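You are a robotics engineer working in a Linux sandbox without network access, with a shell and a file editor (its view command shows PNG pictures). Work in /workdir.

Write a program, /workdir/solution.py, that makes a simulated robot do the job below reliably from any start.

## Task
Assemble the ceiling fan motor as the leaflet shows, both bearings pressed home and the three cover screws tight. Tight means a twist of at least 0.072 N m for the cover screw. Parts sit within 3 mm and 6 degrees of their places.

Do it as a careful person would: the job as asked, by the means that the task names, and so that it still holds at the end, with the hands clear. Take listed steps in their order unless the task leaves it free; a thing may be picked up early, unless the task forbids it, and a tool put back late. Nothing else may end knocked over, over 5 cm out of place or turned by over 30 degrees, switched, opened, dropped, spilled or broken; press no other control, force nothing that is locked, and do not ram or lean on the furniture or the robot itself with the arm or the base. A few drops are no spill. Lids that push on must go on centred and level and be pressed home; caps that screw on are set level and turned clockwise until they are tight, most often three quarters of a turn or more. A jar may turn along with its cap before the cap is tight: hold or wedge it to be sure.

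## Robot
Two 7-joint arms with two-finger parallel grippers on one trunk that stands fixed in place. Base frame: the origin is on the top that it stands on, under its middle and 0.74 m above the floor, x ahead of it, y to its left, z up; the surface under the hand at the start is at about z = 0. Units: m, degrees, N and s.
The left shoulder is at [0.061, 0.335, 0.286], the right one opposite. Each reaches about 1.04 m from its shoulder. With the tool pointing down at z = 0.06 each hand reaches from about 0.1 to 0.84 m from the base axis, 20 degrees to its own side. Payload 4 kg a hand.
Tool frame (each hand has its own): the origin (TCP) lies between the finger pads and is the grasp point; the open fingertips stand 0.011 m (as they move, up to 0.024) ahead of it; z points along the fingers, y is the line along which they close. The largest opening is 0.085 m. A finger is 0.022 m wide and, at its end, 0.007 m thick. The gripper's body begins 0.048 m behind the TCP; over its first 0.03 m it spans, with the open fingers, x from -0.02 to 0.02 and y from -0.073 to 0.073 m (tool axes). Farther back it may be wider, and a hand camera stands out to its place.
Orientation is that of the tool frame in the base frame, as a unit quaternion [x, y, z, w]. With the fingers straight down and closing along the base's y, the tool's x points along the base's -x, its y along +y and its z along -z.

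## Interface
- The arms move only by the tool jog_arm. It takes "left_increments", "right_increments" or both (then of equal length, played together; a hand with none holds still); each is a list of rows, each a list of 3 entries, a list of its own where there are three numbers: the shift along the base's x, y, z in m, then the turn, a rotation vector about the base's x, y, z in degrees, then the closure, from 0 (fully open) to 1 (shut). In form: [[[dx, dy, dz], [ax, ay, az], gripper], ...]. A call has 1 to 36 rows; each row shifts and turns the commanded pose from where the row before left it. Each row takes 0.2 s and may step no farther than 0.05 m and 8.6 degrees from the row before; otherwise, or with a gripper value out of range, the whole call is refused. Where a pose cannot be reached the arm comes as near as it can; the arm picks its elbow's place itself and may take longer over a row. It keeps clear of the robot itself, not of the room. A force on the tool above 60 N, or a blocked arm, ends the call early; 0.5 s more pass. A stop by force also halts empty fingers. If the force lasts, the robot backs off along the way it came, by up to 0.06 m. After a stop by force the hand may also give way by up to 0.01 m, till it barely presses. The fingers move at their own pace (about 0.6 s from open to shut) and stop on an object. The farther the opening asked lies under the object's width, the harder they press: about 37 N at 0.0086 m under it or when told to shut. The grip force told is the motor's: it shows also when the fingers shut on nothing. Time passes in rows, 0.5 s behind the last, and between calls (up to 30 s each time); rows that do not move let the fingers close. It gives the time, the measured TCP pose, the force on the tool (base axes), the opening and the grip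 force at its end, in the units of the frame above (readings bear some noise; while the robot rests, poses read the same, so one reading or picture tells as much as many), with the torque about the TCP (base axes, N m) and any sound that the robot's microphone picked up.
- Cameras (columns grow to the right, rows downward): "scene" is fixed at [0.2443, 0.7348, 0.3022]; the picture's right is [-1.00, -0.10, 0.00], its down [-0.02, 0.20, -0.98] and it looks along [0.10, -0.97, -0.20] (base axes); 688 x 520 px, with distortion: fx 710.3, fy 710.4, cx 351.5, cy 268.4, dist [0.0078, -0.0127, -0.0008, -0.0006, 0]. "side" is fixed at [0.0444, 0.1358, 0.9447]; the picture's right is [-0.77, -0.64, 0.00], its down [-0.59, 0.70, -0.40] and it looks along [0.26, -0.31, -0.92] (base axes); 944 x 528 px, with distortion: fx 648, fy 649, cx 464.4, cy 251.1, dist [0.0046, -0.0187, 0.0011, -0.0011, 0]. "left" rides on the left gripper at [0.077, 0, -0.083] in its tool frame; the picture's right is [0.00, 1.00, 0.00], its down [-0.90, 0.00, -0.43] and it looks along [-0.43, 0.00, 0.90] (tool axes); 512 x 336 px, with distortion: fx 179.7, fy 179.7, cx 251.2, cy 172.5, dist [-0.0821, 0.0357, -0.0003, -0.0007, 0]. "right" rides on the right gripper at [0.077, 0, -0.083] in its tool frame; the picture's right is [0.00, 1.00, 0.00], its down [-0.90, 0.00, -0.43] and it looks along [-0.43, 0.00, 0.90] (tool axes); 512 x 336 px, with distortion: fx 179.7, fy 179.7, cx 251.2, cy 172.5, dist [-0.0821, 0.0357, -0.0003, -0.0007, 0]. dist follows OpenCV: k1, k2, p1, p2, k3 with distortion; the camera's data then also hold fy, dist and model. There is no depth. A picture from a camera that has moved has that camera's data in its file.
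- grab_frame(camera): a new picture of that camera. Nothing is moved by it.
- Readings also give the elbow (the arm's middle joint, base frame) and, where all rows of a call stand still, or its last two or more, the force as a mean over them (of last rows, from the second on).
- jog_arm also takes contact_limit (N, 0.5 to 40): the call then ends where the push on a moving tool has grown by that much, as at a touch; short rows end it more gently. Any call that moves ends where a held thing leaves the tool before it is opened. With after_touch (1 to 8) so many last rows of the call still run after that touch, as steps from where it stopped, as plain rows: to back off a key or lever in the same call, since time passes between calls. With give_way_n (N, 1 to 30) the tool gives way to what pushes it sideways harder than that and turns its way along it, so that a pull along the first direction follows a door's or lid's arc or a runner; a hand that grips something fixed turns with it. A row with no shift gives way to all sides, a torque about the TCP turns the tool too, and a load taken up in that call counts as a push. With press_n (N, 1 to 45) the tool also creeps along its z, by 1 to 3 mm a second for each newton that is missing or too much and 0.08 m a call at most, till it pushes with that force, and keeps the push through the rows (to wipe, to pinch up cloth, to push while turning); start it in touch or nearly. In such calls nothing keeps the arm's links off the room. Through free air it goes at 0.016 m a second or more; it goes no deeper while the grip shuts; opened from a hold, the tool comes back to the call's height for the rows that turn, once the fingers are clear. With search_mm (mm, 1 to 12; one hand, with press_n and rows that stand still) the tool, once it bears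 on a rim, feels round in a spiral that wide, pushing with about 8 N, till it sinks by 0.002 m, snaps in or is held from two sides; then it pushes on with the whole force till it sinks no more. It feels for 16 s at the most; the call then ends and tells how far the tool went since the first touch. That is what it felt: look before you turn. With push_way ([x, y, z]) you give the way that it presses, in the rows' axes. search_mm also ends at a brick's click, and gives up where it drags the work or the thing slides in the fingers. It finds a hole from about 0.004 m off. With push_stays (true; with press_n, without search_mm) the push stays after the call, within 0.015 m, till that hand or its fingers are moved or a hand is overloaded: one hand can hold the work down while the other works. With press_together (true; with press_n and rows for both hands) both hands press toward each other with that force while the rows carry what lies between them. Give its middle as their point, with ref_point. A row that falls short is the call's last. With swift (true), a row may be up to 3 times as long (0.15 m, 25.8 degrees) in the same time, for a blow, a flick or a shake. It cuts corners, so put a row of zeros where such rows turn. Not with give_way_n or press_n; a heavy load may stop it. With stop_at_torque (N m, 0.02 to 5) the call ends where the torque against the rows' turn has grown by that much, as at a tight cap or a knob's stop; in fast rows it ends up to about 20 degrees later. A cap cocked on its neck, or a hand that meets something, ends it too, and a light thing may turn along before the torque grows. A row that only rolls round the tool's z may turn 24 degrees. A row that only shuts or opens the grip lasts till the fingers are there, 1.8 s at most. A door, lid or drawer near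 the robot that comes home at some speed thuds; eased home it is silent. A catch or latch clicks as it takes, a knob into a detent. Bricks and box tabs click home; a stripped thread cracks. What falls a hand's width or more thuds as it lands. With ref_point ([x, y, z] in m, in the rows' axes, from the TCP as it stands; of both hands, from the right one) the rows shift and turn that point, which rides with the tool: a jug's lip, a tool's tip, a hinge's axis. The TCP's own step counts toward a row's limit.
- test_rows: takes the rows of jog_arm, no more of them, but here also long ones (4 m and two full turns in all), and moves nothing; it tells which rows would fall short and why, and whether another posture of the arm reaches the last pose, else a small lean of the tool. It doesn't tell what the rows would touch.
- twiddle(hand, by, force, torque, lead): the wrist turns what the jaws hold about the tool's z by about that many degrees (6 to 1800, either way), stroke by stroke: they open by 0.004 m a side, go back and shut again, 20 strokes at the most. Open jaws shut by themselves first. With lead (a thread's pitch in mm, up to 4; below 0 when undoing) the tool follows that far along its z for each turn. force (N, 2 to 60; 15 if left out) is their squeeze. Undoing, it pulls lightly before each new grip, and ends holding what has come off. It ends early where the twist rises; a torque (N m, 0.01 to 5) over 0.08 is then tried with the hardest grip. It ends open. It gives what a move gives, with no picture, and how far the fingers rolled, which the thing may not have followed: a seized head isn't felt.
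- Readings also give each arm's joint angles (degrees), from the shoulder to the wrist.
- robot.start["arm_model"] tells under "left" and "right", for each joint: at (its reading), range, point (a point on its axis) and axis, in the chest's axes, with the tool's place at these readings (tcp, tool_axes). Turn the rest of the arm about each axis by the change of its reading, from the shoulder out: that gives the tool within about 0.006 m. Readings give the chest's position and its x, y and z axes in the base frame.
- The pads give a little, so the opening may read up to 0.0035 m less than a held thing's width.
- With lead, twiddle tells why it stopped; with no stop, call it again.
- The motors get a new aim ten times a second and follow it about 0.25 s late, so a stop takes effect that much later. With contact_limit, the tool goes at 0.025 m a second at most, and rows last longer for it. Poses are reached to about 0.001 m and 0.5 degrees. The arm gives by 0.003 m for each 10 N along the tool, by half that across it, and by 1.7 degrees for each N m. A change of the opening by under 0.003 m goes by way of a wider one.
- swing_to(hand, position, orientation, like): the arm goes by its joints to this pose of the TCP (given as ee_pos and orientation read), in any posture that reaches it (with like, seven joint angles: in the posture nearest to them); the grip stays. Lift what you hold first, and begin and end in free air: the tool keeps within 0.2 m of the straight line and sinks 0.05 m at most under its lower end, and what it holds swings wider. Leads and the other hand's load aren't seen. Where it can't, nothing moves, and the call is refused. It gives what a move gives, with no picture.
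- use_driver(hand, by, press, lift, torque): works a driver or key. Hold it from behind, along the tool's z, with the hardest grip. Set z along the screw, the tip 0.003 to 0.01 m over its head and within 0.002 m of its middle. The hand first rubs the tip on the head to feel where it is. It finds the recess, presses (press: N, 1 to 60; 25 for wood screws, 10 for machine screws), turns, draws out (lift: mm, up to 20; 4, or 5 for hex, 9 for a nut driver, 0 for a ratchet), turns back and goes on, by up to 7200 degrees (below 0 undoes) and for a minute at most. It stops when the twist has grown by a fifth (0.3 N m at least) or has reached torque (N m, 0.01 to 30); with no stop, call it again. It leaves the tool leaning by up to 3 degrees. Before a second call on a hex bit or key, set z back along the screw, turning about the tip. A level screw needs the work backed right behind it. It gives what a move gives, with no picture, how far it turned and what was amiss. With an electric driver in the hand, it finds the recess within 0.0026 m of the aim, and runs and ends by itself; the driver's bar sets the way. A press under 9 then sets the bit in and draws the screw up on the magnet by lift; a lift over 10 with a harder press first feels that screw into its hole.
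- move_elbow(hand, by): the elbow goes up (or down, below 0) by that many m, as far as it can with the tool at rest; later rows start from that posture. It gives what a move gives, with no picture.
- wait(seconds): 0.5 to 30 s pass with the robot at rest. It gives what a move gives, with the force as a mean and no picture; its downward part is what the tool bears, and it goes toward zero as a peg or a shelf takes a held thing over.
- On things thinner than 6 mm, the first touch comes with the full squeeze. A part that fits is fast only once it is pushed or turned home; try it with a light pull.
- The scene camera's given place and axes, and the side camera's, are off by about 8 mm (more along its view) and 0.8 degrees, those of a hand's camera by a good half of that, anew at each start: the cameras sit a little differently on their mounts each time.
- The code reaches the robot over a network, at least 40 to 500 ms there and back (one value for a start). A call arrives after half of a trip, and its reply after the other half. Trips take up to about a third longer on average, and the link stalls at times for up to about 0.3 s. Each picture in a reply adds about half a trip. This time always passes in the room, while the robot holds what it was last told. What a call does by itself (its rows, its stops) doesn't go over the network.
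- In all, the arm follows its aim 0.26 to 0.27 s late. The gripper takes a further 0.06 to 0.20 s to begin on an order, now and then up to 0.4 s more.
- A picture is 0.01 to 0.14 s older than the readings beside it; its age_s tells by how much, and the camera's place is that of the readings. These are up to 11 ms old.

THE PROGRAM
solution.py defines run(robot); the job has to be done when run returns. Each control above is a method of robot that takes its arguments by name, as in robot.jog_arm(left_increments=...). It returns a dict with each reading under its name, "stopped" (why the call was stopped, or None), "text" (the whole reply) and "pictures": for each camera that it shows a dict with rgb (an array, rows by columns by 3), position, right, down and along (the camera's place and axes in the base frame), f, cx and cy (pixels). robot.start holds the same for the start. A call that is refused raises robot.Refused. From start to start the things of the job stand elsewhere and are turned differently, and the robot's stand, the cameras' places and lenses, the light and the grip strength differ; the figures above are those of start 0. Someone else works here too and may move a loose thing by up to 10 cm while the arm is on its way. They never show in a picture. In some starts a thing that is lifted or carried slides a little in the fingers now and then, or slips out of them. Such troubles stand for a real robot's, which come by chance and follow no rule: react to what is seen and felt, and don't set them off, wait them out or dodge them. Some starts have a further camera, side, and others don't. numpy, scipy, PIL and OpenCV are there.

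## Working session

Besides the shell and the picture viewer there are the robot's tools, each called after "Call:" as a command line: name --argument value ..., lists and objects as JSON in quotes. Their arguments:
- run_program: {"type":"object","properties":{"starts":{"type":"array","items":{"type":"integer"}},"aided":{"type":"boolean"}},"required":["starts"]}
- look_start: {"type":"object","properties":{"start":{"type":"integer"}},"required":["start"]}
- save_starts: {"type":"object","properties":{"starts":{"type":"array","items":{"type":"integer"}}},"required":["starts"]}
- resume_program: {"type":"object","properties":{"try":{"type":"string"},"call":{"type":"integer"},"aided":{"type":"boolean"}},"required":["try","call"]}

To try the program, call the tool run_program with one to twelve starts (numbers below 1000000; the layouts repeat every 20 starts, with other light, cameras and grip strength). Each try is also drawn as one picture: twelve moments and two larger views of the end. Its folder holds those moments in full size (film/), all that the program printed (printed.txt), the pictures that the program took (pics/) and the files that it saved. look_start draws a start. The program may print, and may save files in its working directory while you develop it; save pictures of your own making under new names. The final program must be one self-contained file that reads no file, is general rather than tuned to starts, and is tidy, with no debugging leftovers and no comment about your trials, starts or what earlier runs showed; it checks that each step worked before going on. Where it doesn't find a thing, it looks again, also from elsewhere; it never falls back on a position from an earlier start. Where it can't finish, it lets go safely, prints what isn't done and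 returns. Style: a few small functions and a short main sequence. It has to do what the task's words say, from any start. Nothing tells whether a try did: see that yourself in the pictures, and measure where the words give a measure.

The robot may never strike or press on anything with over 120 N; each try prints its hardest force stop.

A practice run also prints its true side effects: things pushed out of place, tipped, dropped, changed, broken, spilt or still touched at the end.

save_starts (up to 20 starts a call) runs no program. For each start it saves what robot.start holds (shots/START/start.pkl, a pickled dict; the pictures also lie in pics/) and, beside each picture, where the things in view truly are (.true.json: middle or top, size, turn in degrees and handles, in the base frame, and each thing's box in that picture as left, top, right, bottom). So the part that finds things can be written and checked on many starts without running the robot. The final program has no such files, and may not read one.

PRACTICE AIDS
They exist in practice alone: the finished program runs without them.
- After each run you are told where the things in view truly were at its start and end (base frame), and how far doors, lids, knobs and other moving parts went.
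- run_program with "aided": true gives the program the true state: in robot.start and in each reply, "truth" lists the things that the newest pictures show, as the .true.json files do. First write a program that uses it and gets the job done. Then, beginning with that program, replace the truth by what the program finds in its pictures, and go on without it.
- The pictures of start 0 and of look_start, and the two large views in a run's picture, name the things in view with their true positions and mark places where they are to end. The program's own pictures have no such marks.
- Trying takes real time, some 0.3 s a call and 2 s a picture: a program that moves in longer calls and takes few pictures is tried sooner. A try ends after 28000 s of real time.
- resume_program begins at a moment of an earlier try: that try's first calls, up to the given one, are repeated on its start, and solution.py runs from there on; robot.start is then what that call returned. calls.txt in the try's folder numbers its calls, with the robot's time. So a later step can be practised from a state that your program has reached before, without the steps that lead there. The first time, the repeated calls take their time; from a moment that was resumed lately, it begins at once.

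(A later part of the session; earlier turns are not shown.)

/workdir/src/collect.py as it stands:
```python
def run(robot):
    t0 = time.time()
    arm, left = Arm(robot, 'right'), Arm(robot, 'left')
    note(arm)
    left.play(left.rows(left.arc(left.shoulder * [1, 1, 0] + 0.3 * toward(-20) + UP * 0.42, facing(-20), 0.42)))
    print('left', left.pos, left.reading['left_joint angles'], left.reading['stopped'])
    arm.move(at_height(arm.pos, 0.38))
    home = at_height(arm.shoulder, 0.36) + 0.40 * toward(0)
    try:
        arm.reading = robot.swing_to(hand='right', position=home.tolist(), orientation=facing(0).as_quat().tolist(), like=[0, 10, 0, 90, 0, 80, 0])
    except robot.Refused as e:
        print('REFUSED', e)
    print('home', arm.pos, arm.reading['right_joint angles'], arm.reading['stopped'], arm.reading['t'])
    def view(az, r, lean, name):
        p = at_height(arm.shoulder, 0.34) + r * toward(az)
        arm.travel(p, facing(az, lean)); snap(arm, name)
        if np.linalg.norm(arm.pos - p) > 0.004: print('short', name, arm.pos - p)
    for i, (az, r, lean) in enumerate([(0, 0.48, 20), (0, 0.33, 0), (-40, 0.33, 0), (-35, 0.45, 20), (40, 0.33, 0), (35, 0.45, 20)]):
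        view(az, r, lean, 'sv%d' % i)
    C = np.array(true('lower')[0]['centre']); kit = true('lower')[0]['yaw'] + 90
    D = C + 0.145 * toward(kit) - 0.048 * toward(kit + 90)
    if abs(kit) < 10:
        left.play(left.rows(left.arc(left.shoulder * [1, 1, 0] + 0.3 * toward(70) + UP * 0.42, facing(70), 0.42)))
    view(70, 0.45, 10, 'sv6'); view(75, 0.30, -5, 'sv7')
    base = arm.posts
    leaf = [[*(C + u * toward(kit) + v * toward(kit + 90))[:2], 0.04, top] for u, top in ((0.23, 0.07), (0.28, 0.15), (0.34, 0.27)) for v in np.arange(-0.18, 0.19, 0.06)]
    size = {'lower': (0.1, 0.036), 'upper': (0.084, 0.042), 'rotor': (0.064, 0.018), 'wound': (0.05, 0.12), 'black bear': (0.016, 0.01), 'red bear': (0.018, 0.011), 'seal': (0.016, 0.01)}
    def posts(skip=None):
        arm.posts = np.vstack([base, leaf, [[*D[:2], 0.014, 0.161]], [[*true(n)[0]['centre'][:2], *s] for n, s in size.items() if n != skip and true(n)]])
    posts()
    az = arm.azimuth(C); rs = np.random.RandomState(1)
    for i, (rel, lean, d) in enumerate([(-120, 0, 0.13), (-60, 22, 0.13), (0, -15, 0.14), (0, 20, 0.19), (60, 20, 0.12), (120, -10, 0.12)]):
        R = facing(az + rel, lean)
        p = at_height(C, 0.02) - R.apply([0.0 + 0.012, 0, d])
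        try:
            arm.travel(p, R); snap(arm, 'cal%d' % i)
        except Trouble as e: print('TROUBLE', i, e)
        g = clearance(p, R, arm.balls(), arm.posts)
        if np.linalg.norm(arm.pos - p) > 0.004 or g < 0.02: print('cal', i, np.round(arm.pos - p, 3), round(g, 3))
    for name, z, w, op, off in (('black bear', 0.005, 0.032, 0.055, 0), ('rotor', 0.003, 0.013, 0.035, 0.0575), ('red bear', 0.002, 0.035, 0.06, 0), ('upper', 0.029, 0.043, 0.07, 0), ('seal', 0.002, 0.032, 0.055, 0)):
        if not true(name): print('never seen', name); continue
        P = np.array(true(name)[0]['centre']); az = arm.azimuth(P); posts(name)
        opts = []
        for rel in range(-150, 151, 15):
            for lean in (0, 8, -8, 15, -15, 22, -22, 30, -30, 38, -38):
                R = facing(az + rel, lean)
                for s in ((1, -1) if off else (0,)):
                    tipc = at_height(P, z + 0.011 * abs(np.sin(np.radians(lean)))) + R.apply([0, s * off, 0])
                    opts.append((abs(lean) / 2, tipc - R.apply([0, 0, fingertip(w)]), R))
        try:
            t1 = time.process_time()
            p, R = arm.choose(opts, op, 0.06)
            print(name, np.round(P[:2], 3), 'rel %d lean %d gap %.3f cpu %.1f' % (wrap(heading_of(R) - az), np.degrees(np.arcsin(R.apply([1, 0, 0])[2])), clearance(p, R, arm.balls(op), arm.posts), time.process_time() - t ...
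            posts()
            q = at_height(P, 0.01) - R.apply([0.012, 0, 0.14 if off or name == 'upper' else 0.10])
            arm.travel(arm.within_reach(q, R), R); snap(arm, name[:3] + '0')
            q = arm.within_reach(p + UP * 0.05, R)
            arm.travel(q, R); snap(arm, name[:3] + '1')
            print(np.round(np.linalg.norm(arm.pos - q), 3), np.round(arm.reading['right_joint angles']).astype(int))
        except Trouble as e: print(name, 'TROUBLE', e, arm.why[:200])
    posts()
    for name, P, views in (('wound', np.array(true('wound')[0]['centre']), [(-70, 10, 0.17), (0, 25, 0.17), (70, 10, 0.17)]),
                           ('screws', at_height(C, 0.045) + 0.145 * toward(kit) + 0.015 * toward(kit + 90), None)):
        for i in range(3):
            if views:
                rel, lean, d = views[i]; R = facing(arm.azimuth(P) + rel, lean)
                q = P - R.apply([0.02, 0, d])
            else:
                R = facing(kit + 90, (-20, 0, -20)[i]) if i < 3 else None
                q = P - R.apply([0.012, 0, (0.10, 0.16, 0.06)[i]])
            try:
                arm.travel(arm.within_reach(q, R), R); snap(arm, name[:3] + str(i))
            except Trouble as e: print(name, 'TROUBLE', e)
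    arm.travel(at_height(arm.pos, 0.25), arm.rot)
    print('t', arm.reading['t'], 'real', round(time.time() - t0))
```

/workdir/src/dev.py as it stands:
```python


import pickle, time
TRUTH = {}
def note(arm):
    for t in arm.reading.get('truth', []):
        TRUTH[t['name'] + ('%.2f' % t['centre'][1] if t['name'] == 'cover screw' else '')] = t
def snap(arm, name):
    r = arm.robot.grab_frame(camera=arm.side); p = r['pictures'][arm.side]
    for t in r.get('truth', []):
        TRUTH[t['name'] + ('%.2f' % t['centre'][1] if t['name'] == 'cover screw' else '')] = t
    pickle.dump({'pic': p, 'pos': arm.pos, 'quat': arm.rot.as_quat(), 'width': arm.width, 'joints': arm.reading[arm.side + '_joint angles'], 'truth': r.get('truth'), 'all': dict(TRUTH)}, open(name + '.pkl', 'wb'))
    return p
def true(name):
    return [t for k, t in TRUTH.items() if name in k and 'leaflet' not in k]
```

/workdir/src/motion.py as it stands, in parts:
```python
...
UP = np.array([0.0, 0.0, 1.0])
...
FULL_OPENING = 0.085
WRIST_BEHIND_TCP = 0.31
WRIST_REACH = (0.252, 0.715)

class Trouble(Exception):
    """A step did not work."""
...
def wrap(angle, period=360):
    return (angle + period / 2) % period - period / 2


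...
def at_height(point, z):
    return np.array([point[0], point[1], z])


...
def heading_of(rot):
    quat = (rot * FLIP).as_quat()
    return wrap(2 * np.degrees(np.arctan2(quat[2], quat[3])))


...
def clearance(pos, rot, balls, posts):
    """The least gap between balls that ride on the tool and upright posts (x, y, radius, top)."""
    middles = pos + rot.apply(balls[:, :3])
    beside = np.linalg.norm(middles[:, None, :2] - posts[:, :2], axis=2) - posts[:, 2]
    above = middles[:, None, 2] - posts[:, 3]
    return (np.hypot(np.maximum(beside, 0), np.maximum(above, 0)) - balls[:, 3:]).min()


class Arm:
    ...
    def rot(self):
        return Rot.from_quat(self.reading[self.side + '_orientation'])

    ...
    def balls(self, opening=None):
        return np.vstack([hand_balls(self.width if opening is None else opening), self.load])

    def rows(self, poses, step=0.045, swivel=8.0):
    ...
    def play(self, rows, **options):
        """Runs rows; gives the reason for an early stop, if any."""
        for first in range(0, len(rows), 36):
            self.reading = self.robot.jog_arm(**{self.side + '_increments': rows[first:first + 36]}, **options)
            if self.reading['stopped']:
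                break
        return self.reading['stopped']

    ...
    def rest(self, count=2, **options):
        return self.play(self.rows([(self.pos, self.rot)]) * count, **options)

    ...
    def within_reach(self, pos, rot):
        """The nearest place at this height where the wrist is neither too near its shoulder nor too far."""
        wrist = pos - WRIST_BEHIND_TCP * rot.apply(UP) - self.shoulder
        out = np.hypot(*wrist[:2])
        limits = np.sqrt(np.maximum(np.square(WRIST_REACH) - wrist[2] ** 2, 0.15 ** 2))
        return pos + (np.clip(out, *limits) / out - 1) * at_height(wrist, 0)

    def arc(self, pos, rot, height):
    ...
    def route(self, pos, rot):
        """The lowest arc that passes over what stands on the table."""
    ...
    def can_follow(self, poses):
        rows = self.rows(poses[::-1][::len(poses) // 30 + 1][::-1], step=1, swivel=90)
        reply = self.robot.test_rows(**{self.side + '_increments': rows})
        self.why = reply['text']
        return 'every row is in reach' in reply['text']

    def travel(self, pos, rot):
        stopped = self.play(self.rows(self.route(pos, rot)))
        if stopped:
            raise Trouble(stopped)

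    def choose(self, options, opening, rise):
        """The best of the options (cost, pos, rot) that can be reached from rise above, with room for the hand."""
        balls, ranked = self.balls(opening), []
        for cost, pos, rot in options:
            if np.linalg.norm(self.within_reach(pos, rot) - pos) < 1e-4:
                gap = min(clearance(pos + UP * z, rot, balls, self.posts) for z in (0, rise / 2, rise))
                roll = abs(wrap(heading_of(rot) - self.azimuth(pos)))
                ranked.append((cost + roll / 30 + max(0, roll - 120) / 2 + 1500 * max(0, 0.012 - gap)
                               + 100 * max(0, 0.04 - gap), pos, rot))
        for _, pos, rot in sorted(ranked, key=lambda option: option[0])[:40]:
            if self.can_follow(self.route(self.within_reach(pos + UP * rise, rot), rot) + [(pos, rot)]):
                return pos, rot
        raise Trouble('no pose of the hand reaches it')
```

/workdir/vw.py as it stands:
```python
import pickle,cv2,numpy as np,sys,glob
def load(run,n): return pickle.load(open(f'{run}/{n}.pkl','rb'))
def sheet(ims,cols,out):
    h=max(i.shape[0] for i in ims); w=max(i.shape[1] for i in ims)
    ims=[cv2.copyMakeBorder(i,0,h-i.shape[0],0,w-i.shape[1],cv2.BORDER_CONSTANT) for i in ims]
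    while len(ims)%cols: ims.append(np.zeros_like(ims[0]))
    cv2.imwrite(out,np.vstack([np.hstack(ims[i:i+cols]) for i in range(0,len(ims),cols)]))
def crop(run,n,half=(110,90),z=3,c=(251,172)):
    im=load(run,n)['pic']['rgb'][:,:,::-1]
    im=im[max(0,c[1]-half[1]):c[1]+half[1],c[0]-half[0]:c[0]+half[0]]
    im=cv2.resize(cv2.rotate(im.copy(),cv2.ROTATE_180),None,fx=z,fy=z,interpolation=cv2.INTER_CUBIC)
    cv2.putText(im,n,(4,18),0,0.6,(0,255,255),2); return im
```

View /workdir/v/a.png

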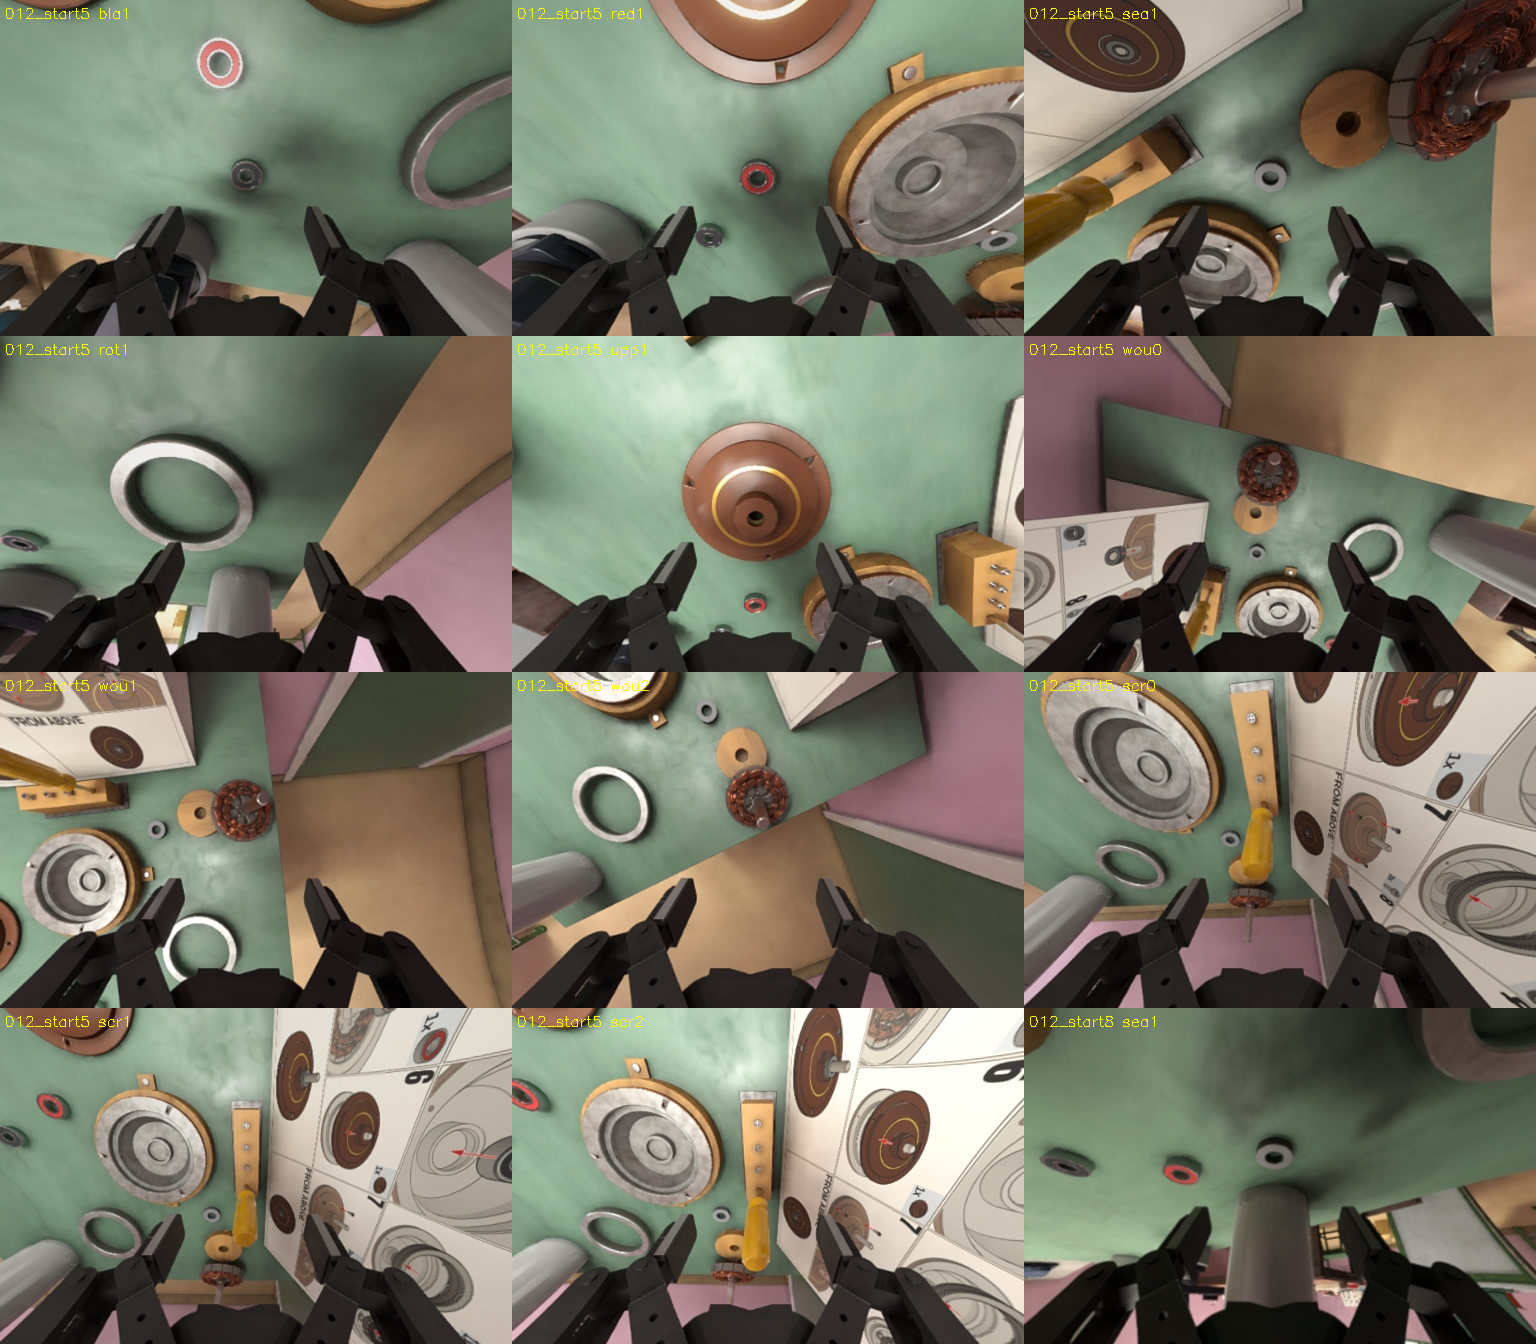

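```bash
cd /workdir && python - <<'E'
import sys; sys.path.insert(0,'src')
from motion import *
from vw import load
np.set_printoptions(precision=4,suppress=True)
for n in ['scr0','scr1','scr2','wou0','cal1','bla1']:
    d=load('runs/012_start5',n); R=Rot.from_quat(d['quat']); p=d['pic']
    Rc=np.array([p['right'],p['down'],p['along']]).T
    print(n,d['pos'],round(heading_of(R),1),round(np.degrees(np.arcsin(R.apply([1,0,0])[2])),1),d['joints'],p['age_s'],R.inv().apply(p['position']-d['pos']),(R.inv()*Rot.from_matrix(Rc)).as_rotvec(degrees=True))
E
tail -12 runs/012_start5/calls.txt | cut -c1-250
```

```text
scr0 [ 0.5153 -0.122   0.1887] 84.9 -14.4 [175.4, -65.0, 92.6, 78.8, 67.9, 106.5, 11.3] 0.036 [ 0.0765  0.0002 -0.0824] [-20.1505 -19.8868  88.4506]
scr1 [ 0.5063 -0.0796  0.2051] 89.8 0.0 [170.1, -63.1, 87.7, 83.4, 63.6, 95.0, 14.7] 0.038 [ 0.0766  0.0005 -0.0831] [-19.9308 -19.9245  88.3647]
scr2 [ 0.5063 -0.0749  0.1735] 89.8 -6.0 [175.3, -66.3, 90.6, 81.9, 67.6, 98.5, 12.3] 0.044 [ 0.0769  0.0004 -0.0831] [-20.1507 -19.8423  88.4677]
wou0 [ 0.4318 -0.3244  0.2202] -77.1 10.4 [22.6, 13.8, 16.4, 109.3, 7.7, 56.7, -87.9] 0.018 [ 0.0767 -0.0011 -0.0828] [-19.8929 -19.8978  88.2445]
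cal1 [ 0.3028 -0.0579  0.1367] -19.8 21.9 [66.8, 21.3, 0.6, 122.6, 35.0, 39.9, -114.0] 0.033 [ 0.0775  0.     -0.0825] [-19.928  -19.9224  88.4783]
bla1 [ 0.1237 -0.0579  0.0784] 17.2 -0.1 [64.2, 22.9, -15.6, 134.4, 14.6, 24.4, -74.8] 0.033 [ 0.0774 -0.     -0.0833] [-19.8127 -19.8422  88.4341]
59 97.5 s grab_frame
60 100.6 s jog_arm
61 100.9 s grab_frame
62 104.3 s jog_arm
63 104.7 s grab_frame
64 108.2 s jog_arm
65 108.7 s grab_frame
66 110.4 s jog_arm
67 110.7 s grab_frame
68 112.0 s jog_arm
69 112.5 s grab_frame
70 114.3 s jog_arm
```

```bash
cd /workdir && python - <<'E'
import sys,pickle; sys.path.insert(0,'src')
from motion import *
from vw import load
np.set_printoptions(precision=4,suppress=True)
d=load('runs/012_start5','wou1')
for t in d['truth']:
    if 'wound' in t['name'] or 'screwd' in t['name']: print(t)
for s in range(0,20,3):
    st=pickle.load(open(f'shots/{s}/start.pkl','rb')); p=st['pictures']['right']; R=Rot.from_quat(st['right_orientation'])
    Rc=np.array([p['right'],p['down'],p['along']]).T
    print(s,R.inv().apply(p['position']-st['right_ee_pos']),R.inv().apply(p['along']),p['f'],p['fy'],p['cx'],p['cy'],p['dist'],p['rgb'].shape)
for n in 'sv0 sv1 sv2 sv3 sv4 sv5 sv6 sv7 cal0 cal1 cal2 cal3 cal4 cal5 wou0 wou1 wou2'.split():
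    print(n,[np.round(load('runs/012_start%d'%s,n)['joints']).astype(int).tolist() for s in (5,14)])
E
```

```text
{'name': 'wound stator', 'centre': [0.445, -0.372, 0.056], 'size': [0.1, 0.1, 0.115], 'yaw': 68.0, 'tilt': 19, 'foot_top_z': [-0.018, 0.13]}
{'name': 'yellow screwdriver', 'centre': [0.505, -0.128, 0.083], 'size': [0.026, 0.026, 0.157], 'yaw': -90.0, 'tilt': 2, 'foot_top_z': [0.004, 0.161]}
0 [ 0.077   0.0004 -0.0833] [-0.428   0.0009  0.9038] 179.7 179.7 251.2 172.5 [-0.0821  0.0357 -0.0003 -0.0007  0.    ] (336, 512, 3)
3 [ 0.0757 -0.0001 -0.0791] [-0.4315  0.0006  0.9021] 179.7 179.7 251.2 172.5 [-0.0821  0.0357 -0.0003 -0.0007  0.    ] (336, 512, 3)
6 [ 0.0762  0.0005 -0.083 ] [-0.4314 -0.0006  0.9022] 179.7 179.7 251.2 172.5 [-0.0821  0.0357 -0.0003 -0.0007  0.    ] (336, 512, 3)
9 [ 0.0771 -0.0003 -0.083 ] [-0.4295 -0.0004  0.9032] 179.7 179.7 251.2 172.5 [-0.0821  0.0357 -0.0003 -0.0007  0.    ] (336, 512, 3)
12 [ 0.0763  0.0003 -0.083 ] [-0.4296 -0.0002  0.903 ] 179.7 179.7 251.2 172.5 [-0.0821  0.0357 -0.0003 -0.0007  0.    ] (336, 512, 3)
15 [ 0.076   0.     -0.0833] [-0.4295 -0.0018  0.9031] 179.7 179.7 251.2 172.5 [-0.0821  0.0357 -0.0003 -0.0007  0.    ] (336, 512, 3)
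18 [ 0.0768  0.0005 -0.0831] [-0.431  -0.0019  0.9024] 179.7 179.7 251.2 172.5 [-0.0821  0.0357 -0.0003 -0.0007  0.    ] (336, 512, 3)
sv0 [[5, 10, 6, 93, -1, 58, 1], [1, 9, 2, 93, -1, 58, 1]]
sv1 [[5, 3, 5, 97, 0, 80, 0], [0, 2, 2, 98, 0, 79, 2]]
sv2 [[-16, 3, 25, 98, -1, 79, 1], [-21, 3, 22, 98, -1, 80, 4]]
sv3 [[-14, 5, 22, 98, -3, 57, 2], [-18, 5, 19, 99, -2, 56, 3]]
sv4 [[26, 4, -15, 97, 1, 80, -1], [22, 3, -18, 97, 1, 80, -1]]
sv5 [[23, 7, -13, 97, 2, 57, -1], [20, 6, -16, 98, 2, 56, -1]]
sv6 [[47, 14, -29, 87, 8, 70, -7], [47, 13, -29, 89, 8, 70, -7]]
sv7 [[46, 4, -31, 97, 2, 84, -2], [45, 3, -31, 98, 2, 84, -1]]
cal0 [[43, 23, 3, 110, -2, 47, -119], [18, 31, 19, 96, -12, 55, -109]]
cal1 [[67, 21, 1, 123, 35, 40, -114], [39, 28, 18, 112, 22, 38, -95]]
cal2 [[17, 40, -39, 89, 22, 75, -20], [-7, 45, -22, 73, 14, 80, -10]]
cal3 [[-14, -2, -51, 136, -5, 24, 6], [-20, 9, -26, 125, 10, 27, -10]]
cal4 [[-23, 34, -55, 121, 16, 34, 62], [-50, 40, -53, 108, 20, 40, 57]]
cal5 [[11, 31, -52, 116, 45, 51, 70], [-21, 39, -50, 102, 47, 58, 75]]
wou0 [[23, 14, 16, 109, 8, 57, -88], [0, 57, 6, 32, 4, 88, -75]]
wou1 [[27, -10, 28, 143, 18, 21, -20], [-17, 39, -15, 78, 15, 40, -10]]
wou2 [[102, -33, 100, 111, 28, 61, 51], [-23, 61, -34, 27, 20, 92, 69]]
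```

```bash
cd /workdir && python - <<'E'
import re
s=open('src/motion.py').read()
s=s.replace('''        limits = np.sqrt(np.maximum(np.square(WRIST_REACH) - wrist[2] ** 2, 0.15 ** 2))
        return pos + (np.clip(out, *limits) / out - 1) * at_height(wrist, 0)
''','''        near, far = np.sqrt(np.maximum(np.square(WRIST_REACH) - wrist[2] ** 2, 0))
        upright_arm = 0.07 + np.sqrt(max(FOREARM ** 2 - (wrist[2] - UPPER_ARM) ** 2, 0))
        return pos + (np.clip(out, max(near, upright_arm), far) / out - 1) * at_height(wrist, 0)
''')
s=s.replace('WRIST_BEHIND_TCP = 0.31\n','UPPER_ARM, FOREARM, WRIST_BEHIND_TCP = 0.415, 0.314, 0.31\n')
s=s.replace('''        stopped = self.play(self.rows(self.route(pos, rot)))
        if stopped:
            raise Trouble(stopped)
''','''        pos = self.within_reach(pos, rot)
        for _ in range(2):
            stopped = self.play(self.rows(self.route(pos, rot)))
            if stopped:
                raise Trouble(stopped)
            if np.linalg.norm(self.pos - pos) < 0.012 and (self.rot * rot.inv()).magnitude() < 0.05:
                return
            self.raise_elbow()
        raise Trouble('the arm falls short')

    def raise_elbow(self):
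        try:
            self.reading = self.robot.move_elbow(hand=self.side, by=0.2)
        except self.robot.Refused:
            pass
''')
s=s.replace("self.can_follow(self.route(self.within_reach(pos + UP * rise, rot), rot) + [(pos, rot)])","self.can_follow(self.route(self.within_reach(pos + UP * rise, rot), rot) + [(pos, rot)])")
open('src/motion.py','w').write(s)
c=open('src/collect.py').read()
c=c.replace("[(0, 0.48, 20), (0, 0.33, 0), (-40, 0.33, 0), (-35, 0.45, 20), (40, 0.33, 0), (35, 0.45, 20)]","[(5, 0.37, -3), (-35, 0.37, -5), (-10, 0.56, 12), (40, 0.37, -3)]")
c=c.replace("view(70, 0.45, 10, 'sv6'); view(75, 0.30, -5, 'sv7')","view(68, 0.46, 0, 'sv4')")
c=c.replace("        if np.linalg.norm(arm.pos - p) > 0.004: print('short', name, arm.pos - p)\n","")
c=c.replace("        if np.linalg.norm(arm.pos - p) > 0.004 or g < 0.02: print('cal', i, np.round(arm.pos - p, 3), round(g, 3))\n","""        if i in (1, 4):
            a = arm.pos; arm.reading = robot.wait(seconds=0.5); b = arm.pos; pc = snap(arm, 'calb%d' % i); arm.rest(2)
            print('settle', np.round(1000 * (b - a), 1), np.round(1000 * (arm.pos - b), 1), np.round(1000 * arm.rot.inv().apply(pc['position'] - b), 1))
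""")
c=c.replace("[(-70, 10, 0.17), (0, 25, 0.17), (70, 10, 0.17)]","[(-80, -5, 0.125), (0, 15, 0.125), (80, -5, 0.125)]")
c=c.replace("""            print(name, np.round(P[:2], 3), 'rel %d lean %d gap %.3f cpu %.1f' % (wrap(heading_of(R) - az), np.degrees(np.arcsin(R.apply([1, 0, 0])[2])), clearance(p, R, arm.balls(op), arm.posts), time.process_time() - t1), end=' ')
""","""            print(name[:3], 'rel %d lean %d gap %.3f' % (wrap(heading_of(R) - az), np.degrees(np.arcsin(R.apply([1, 0, 0])[2])), clearance(p, R, arm.balls(op), arm.posts)), end=' | ')
""")
c=c.replace("            print(np.round(np.linalg.norm(arm.pos - q), 3), np.round(arm.reading['right_joint angles']).astype(int))\n","")
c=c.replace("    print('left', left.pos, left.reading['left_joint angles'], left.reading['stopped'])\n","").replace("    print('home', arm.pos, arm.reading['right_joint angles'], arm.reading['stopped'], arm.reading['t'])\n","")
c=c.replace("print('t', arm.reading['t'],","print('t', arm.reading['t'], arm.reading['right_joint angles'],")
open('src/collect.py','w').write(c)
E
cat src/motion.py src/dev.py src/collect.py > solution.py && python -c "import solution"
```

```text
(no output)
```

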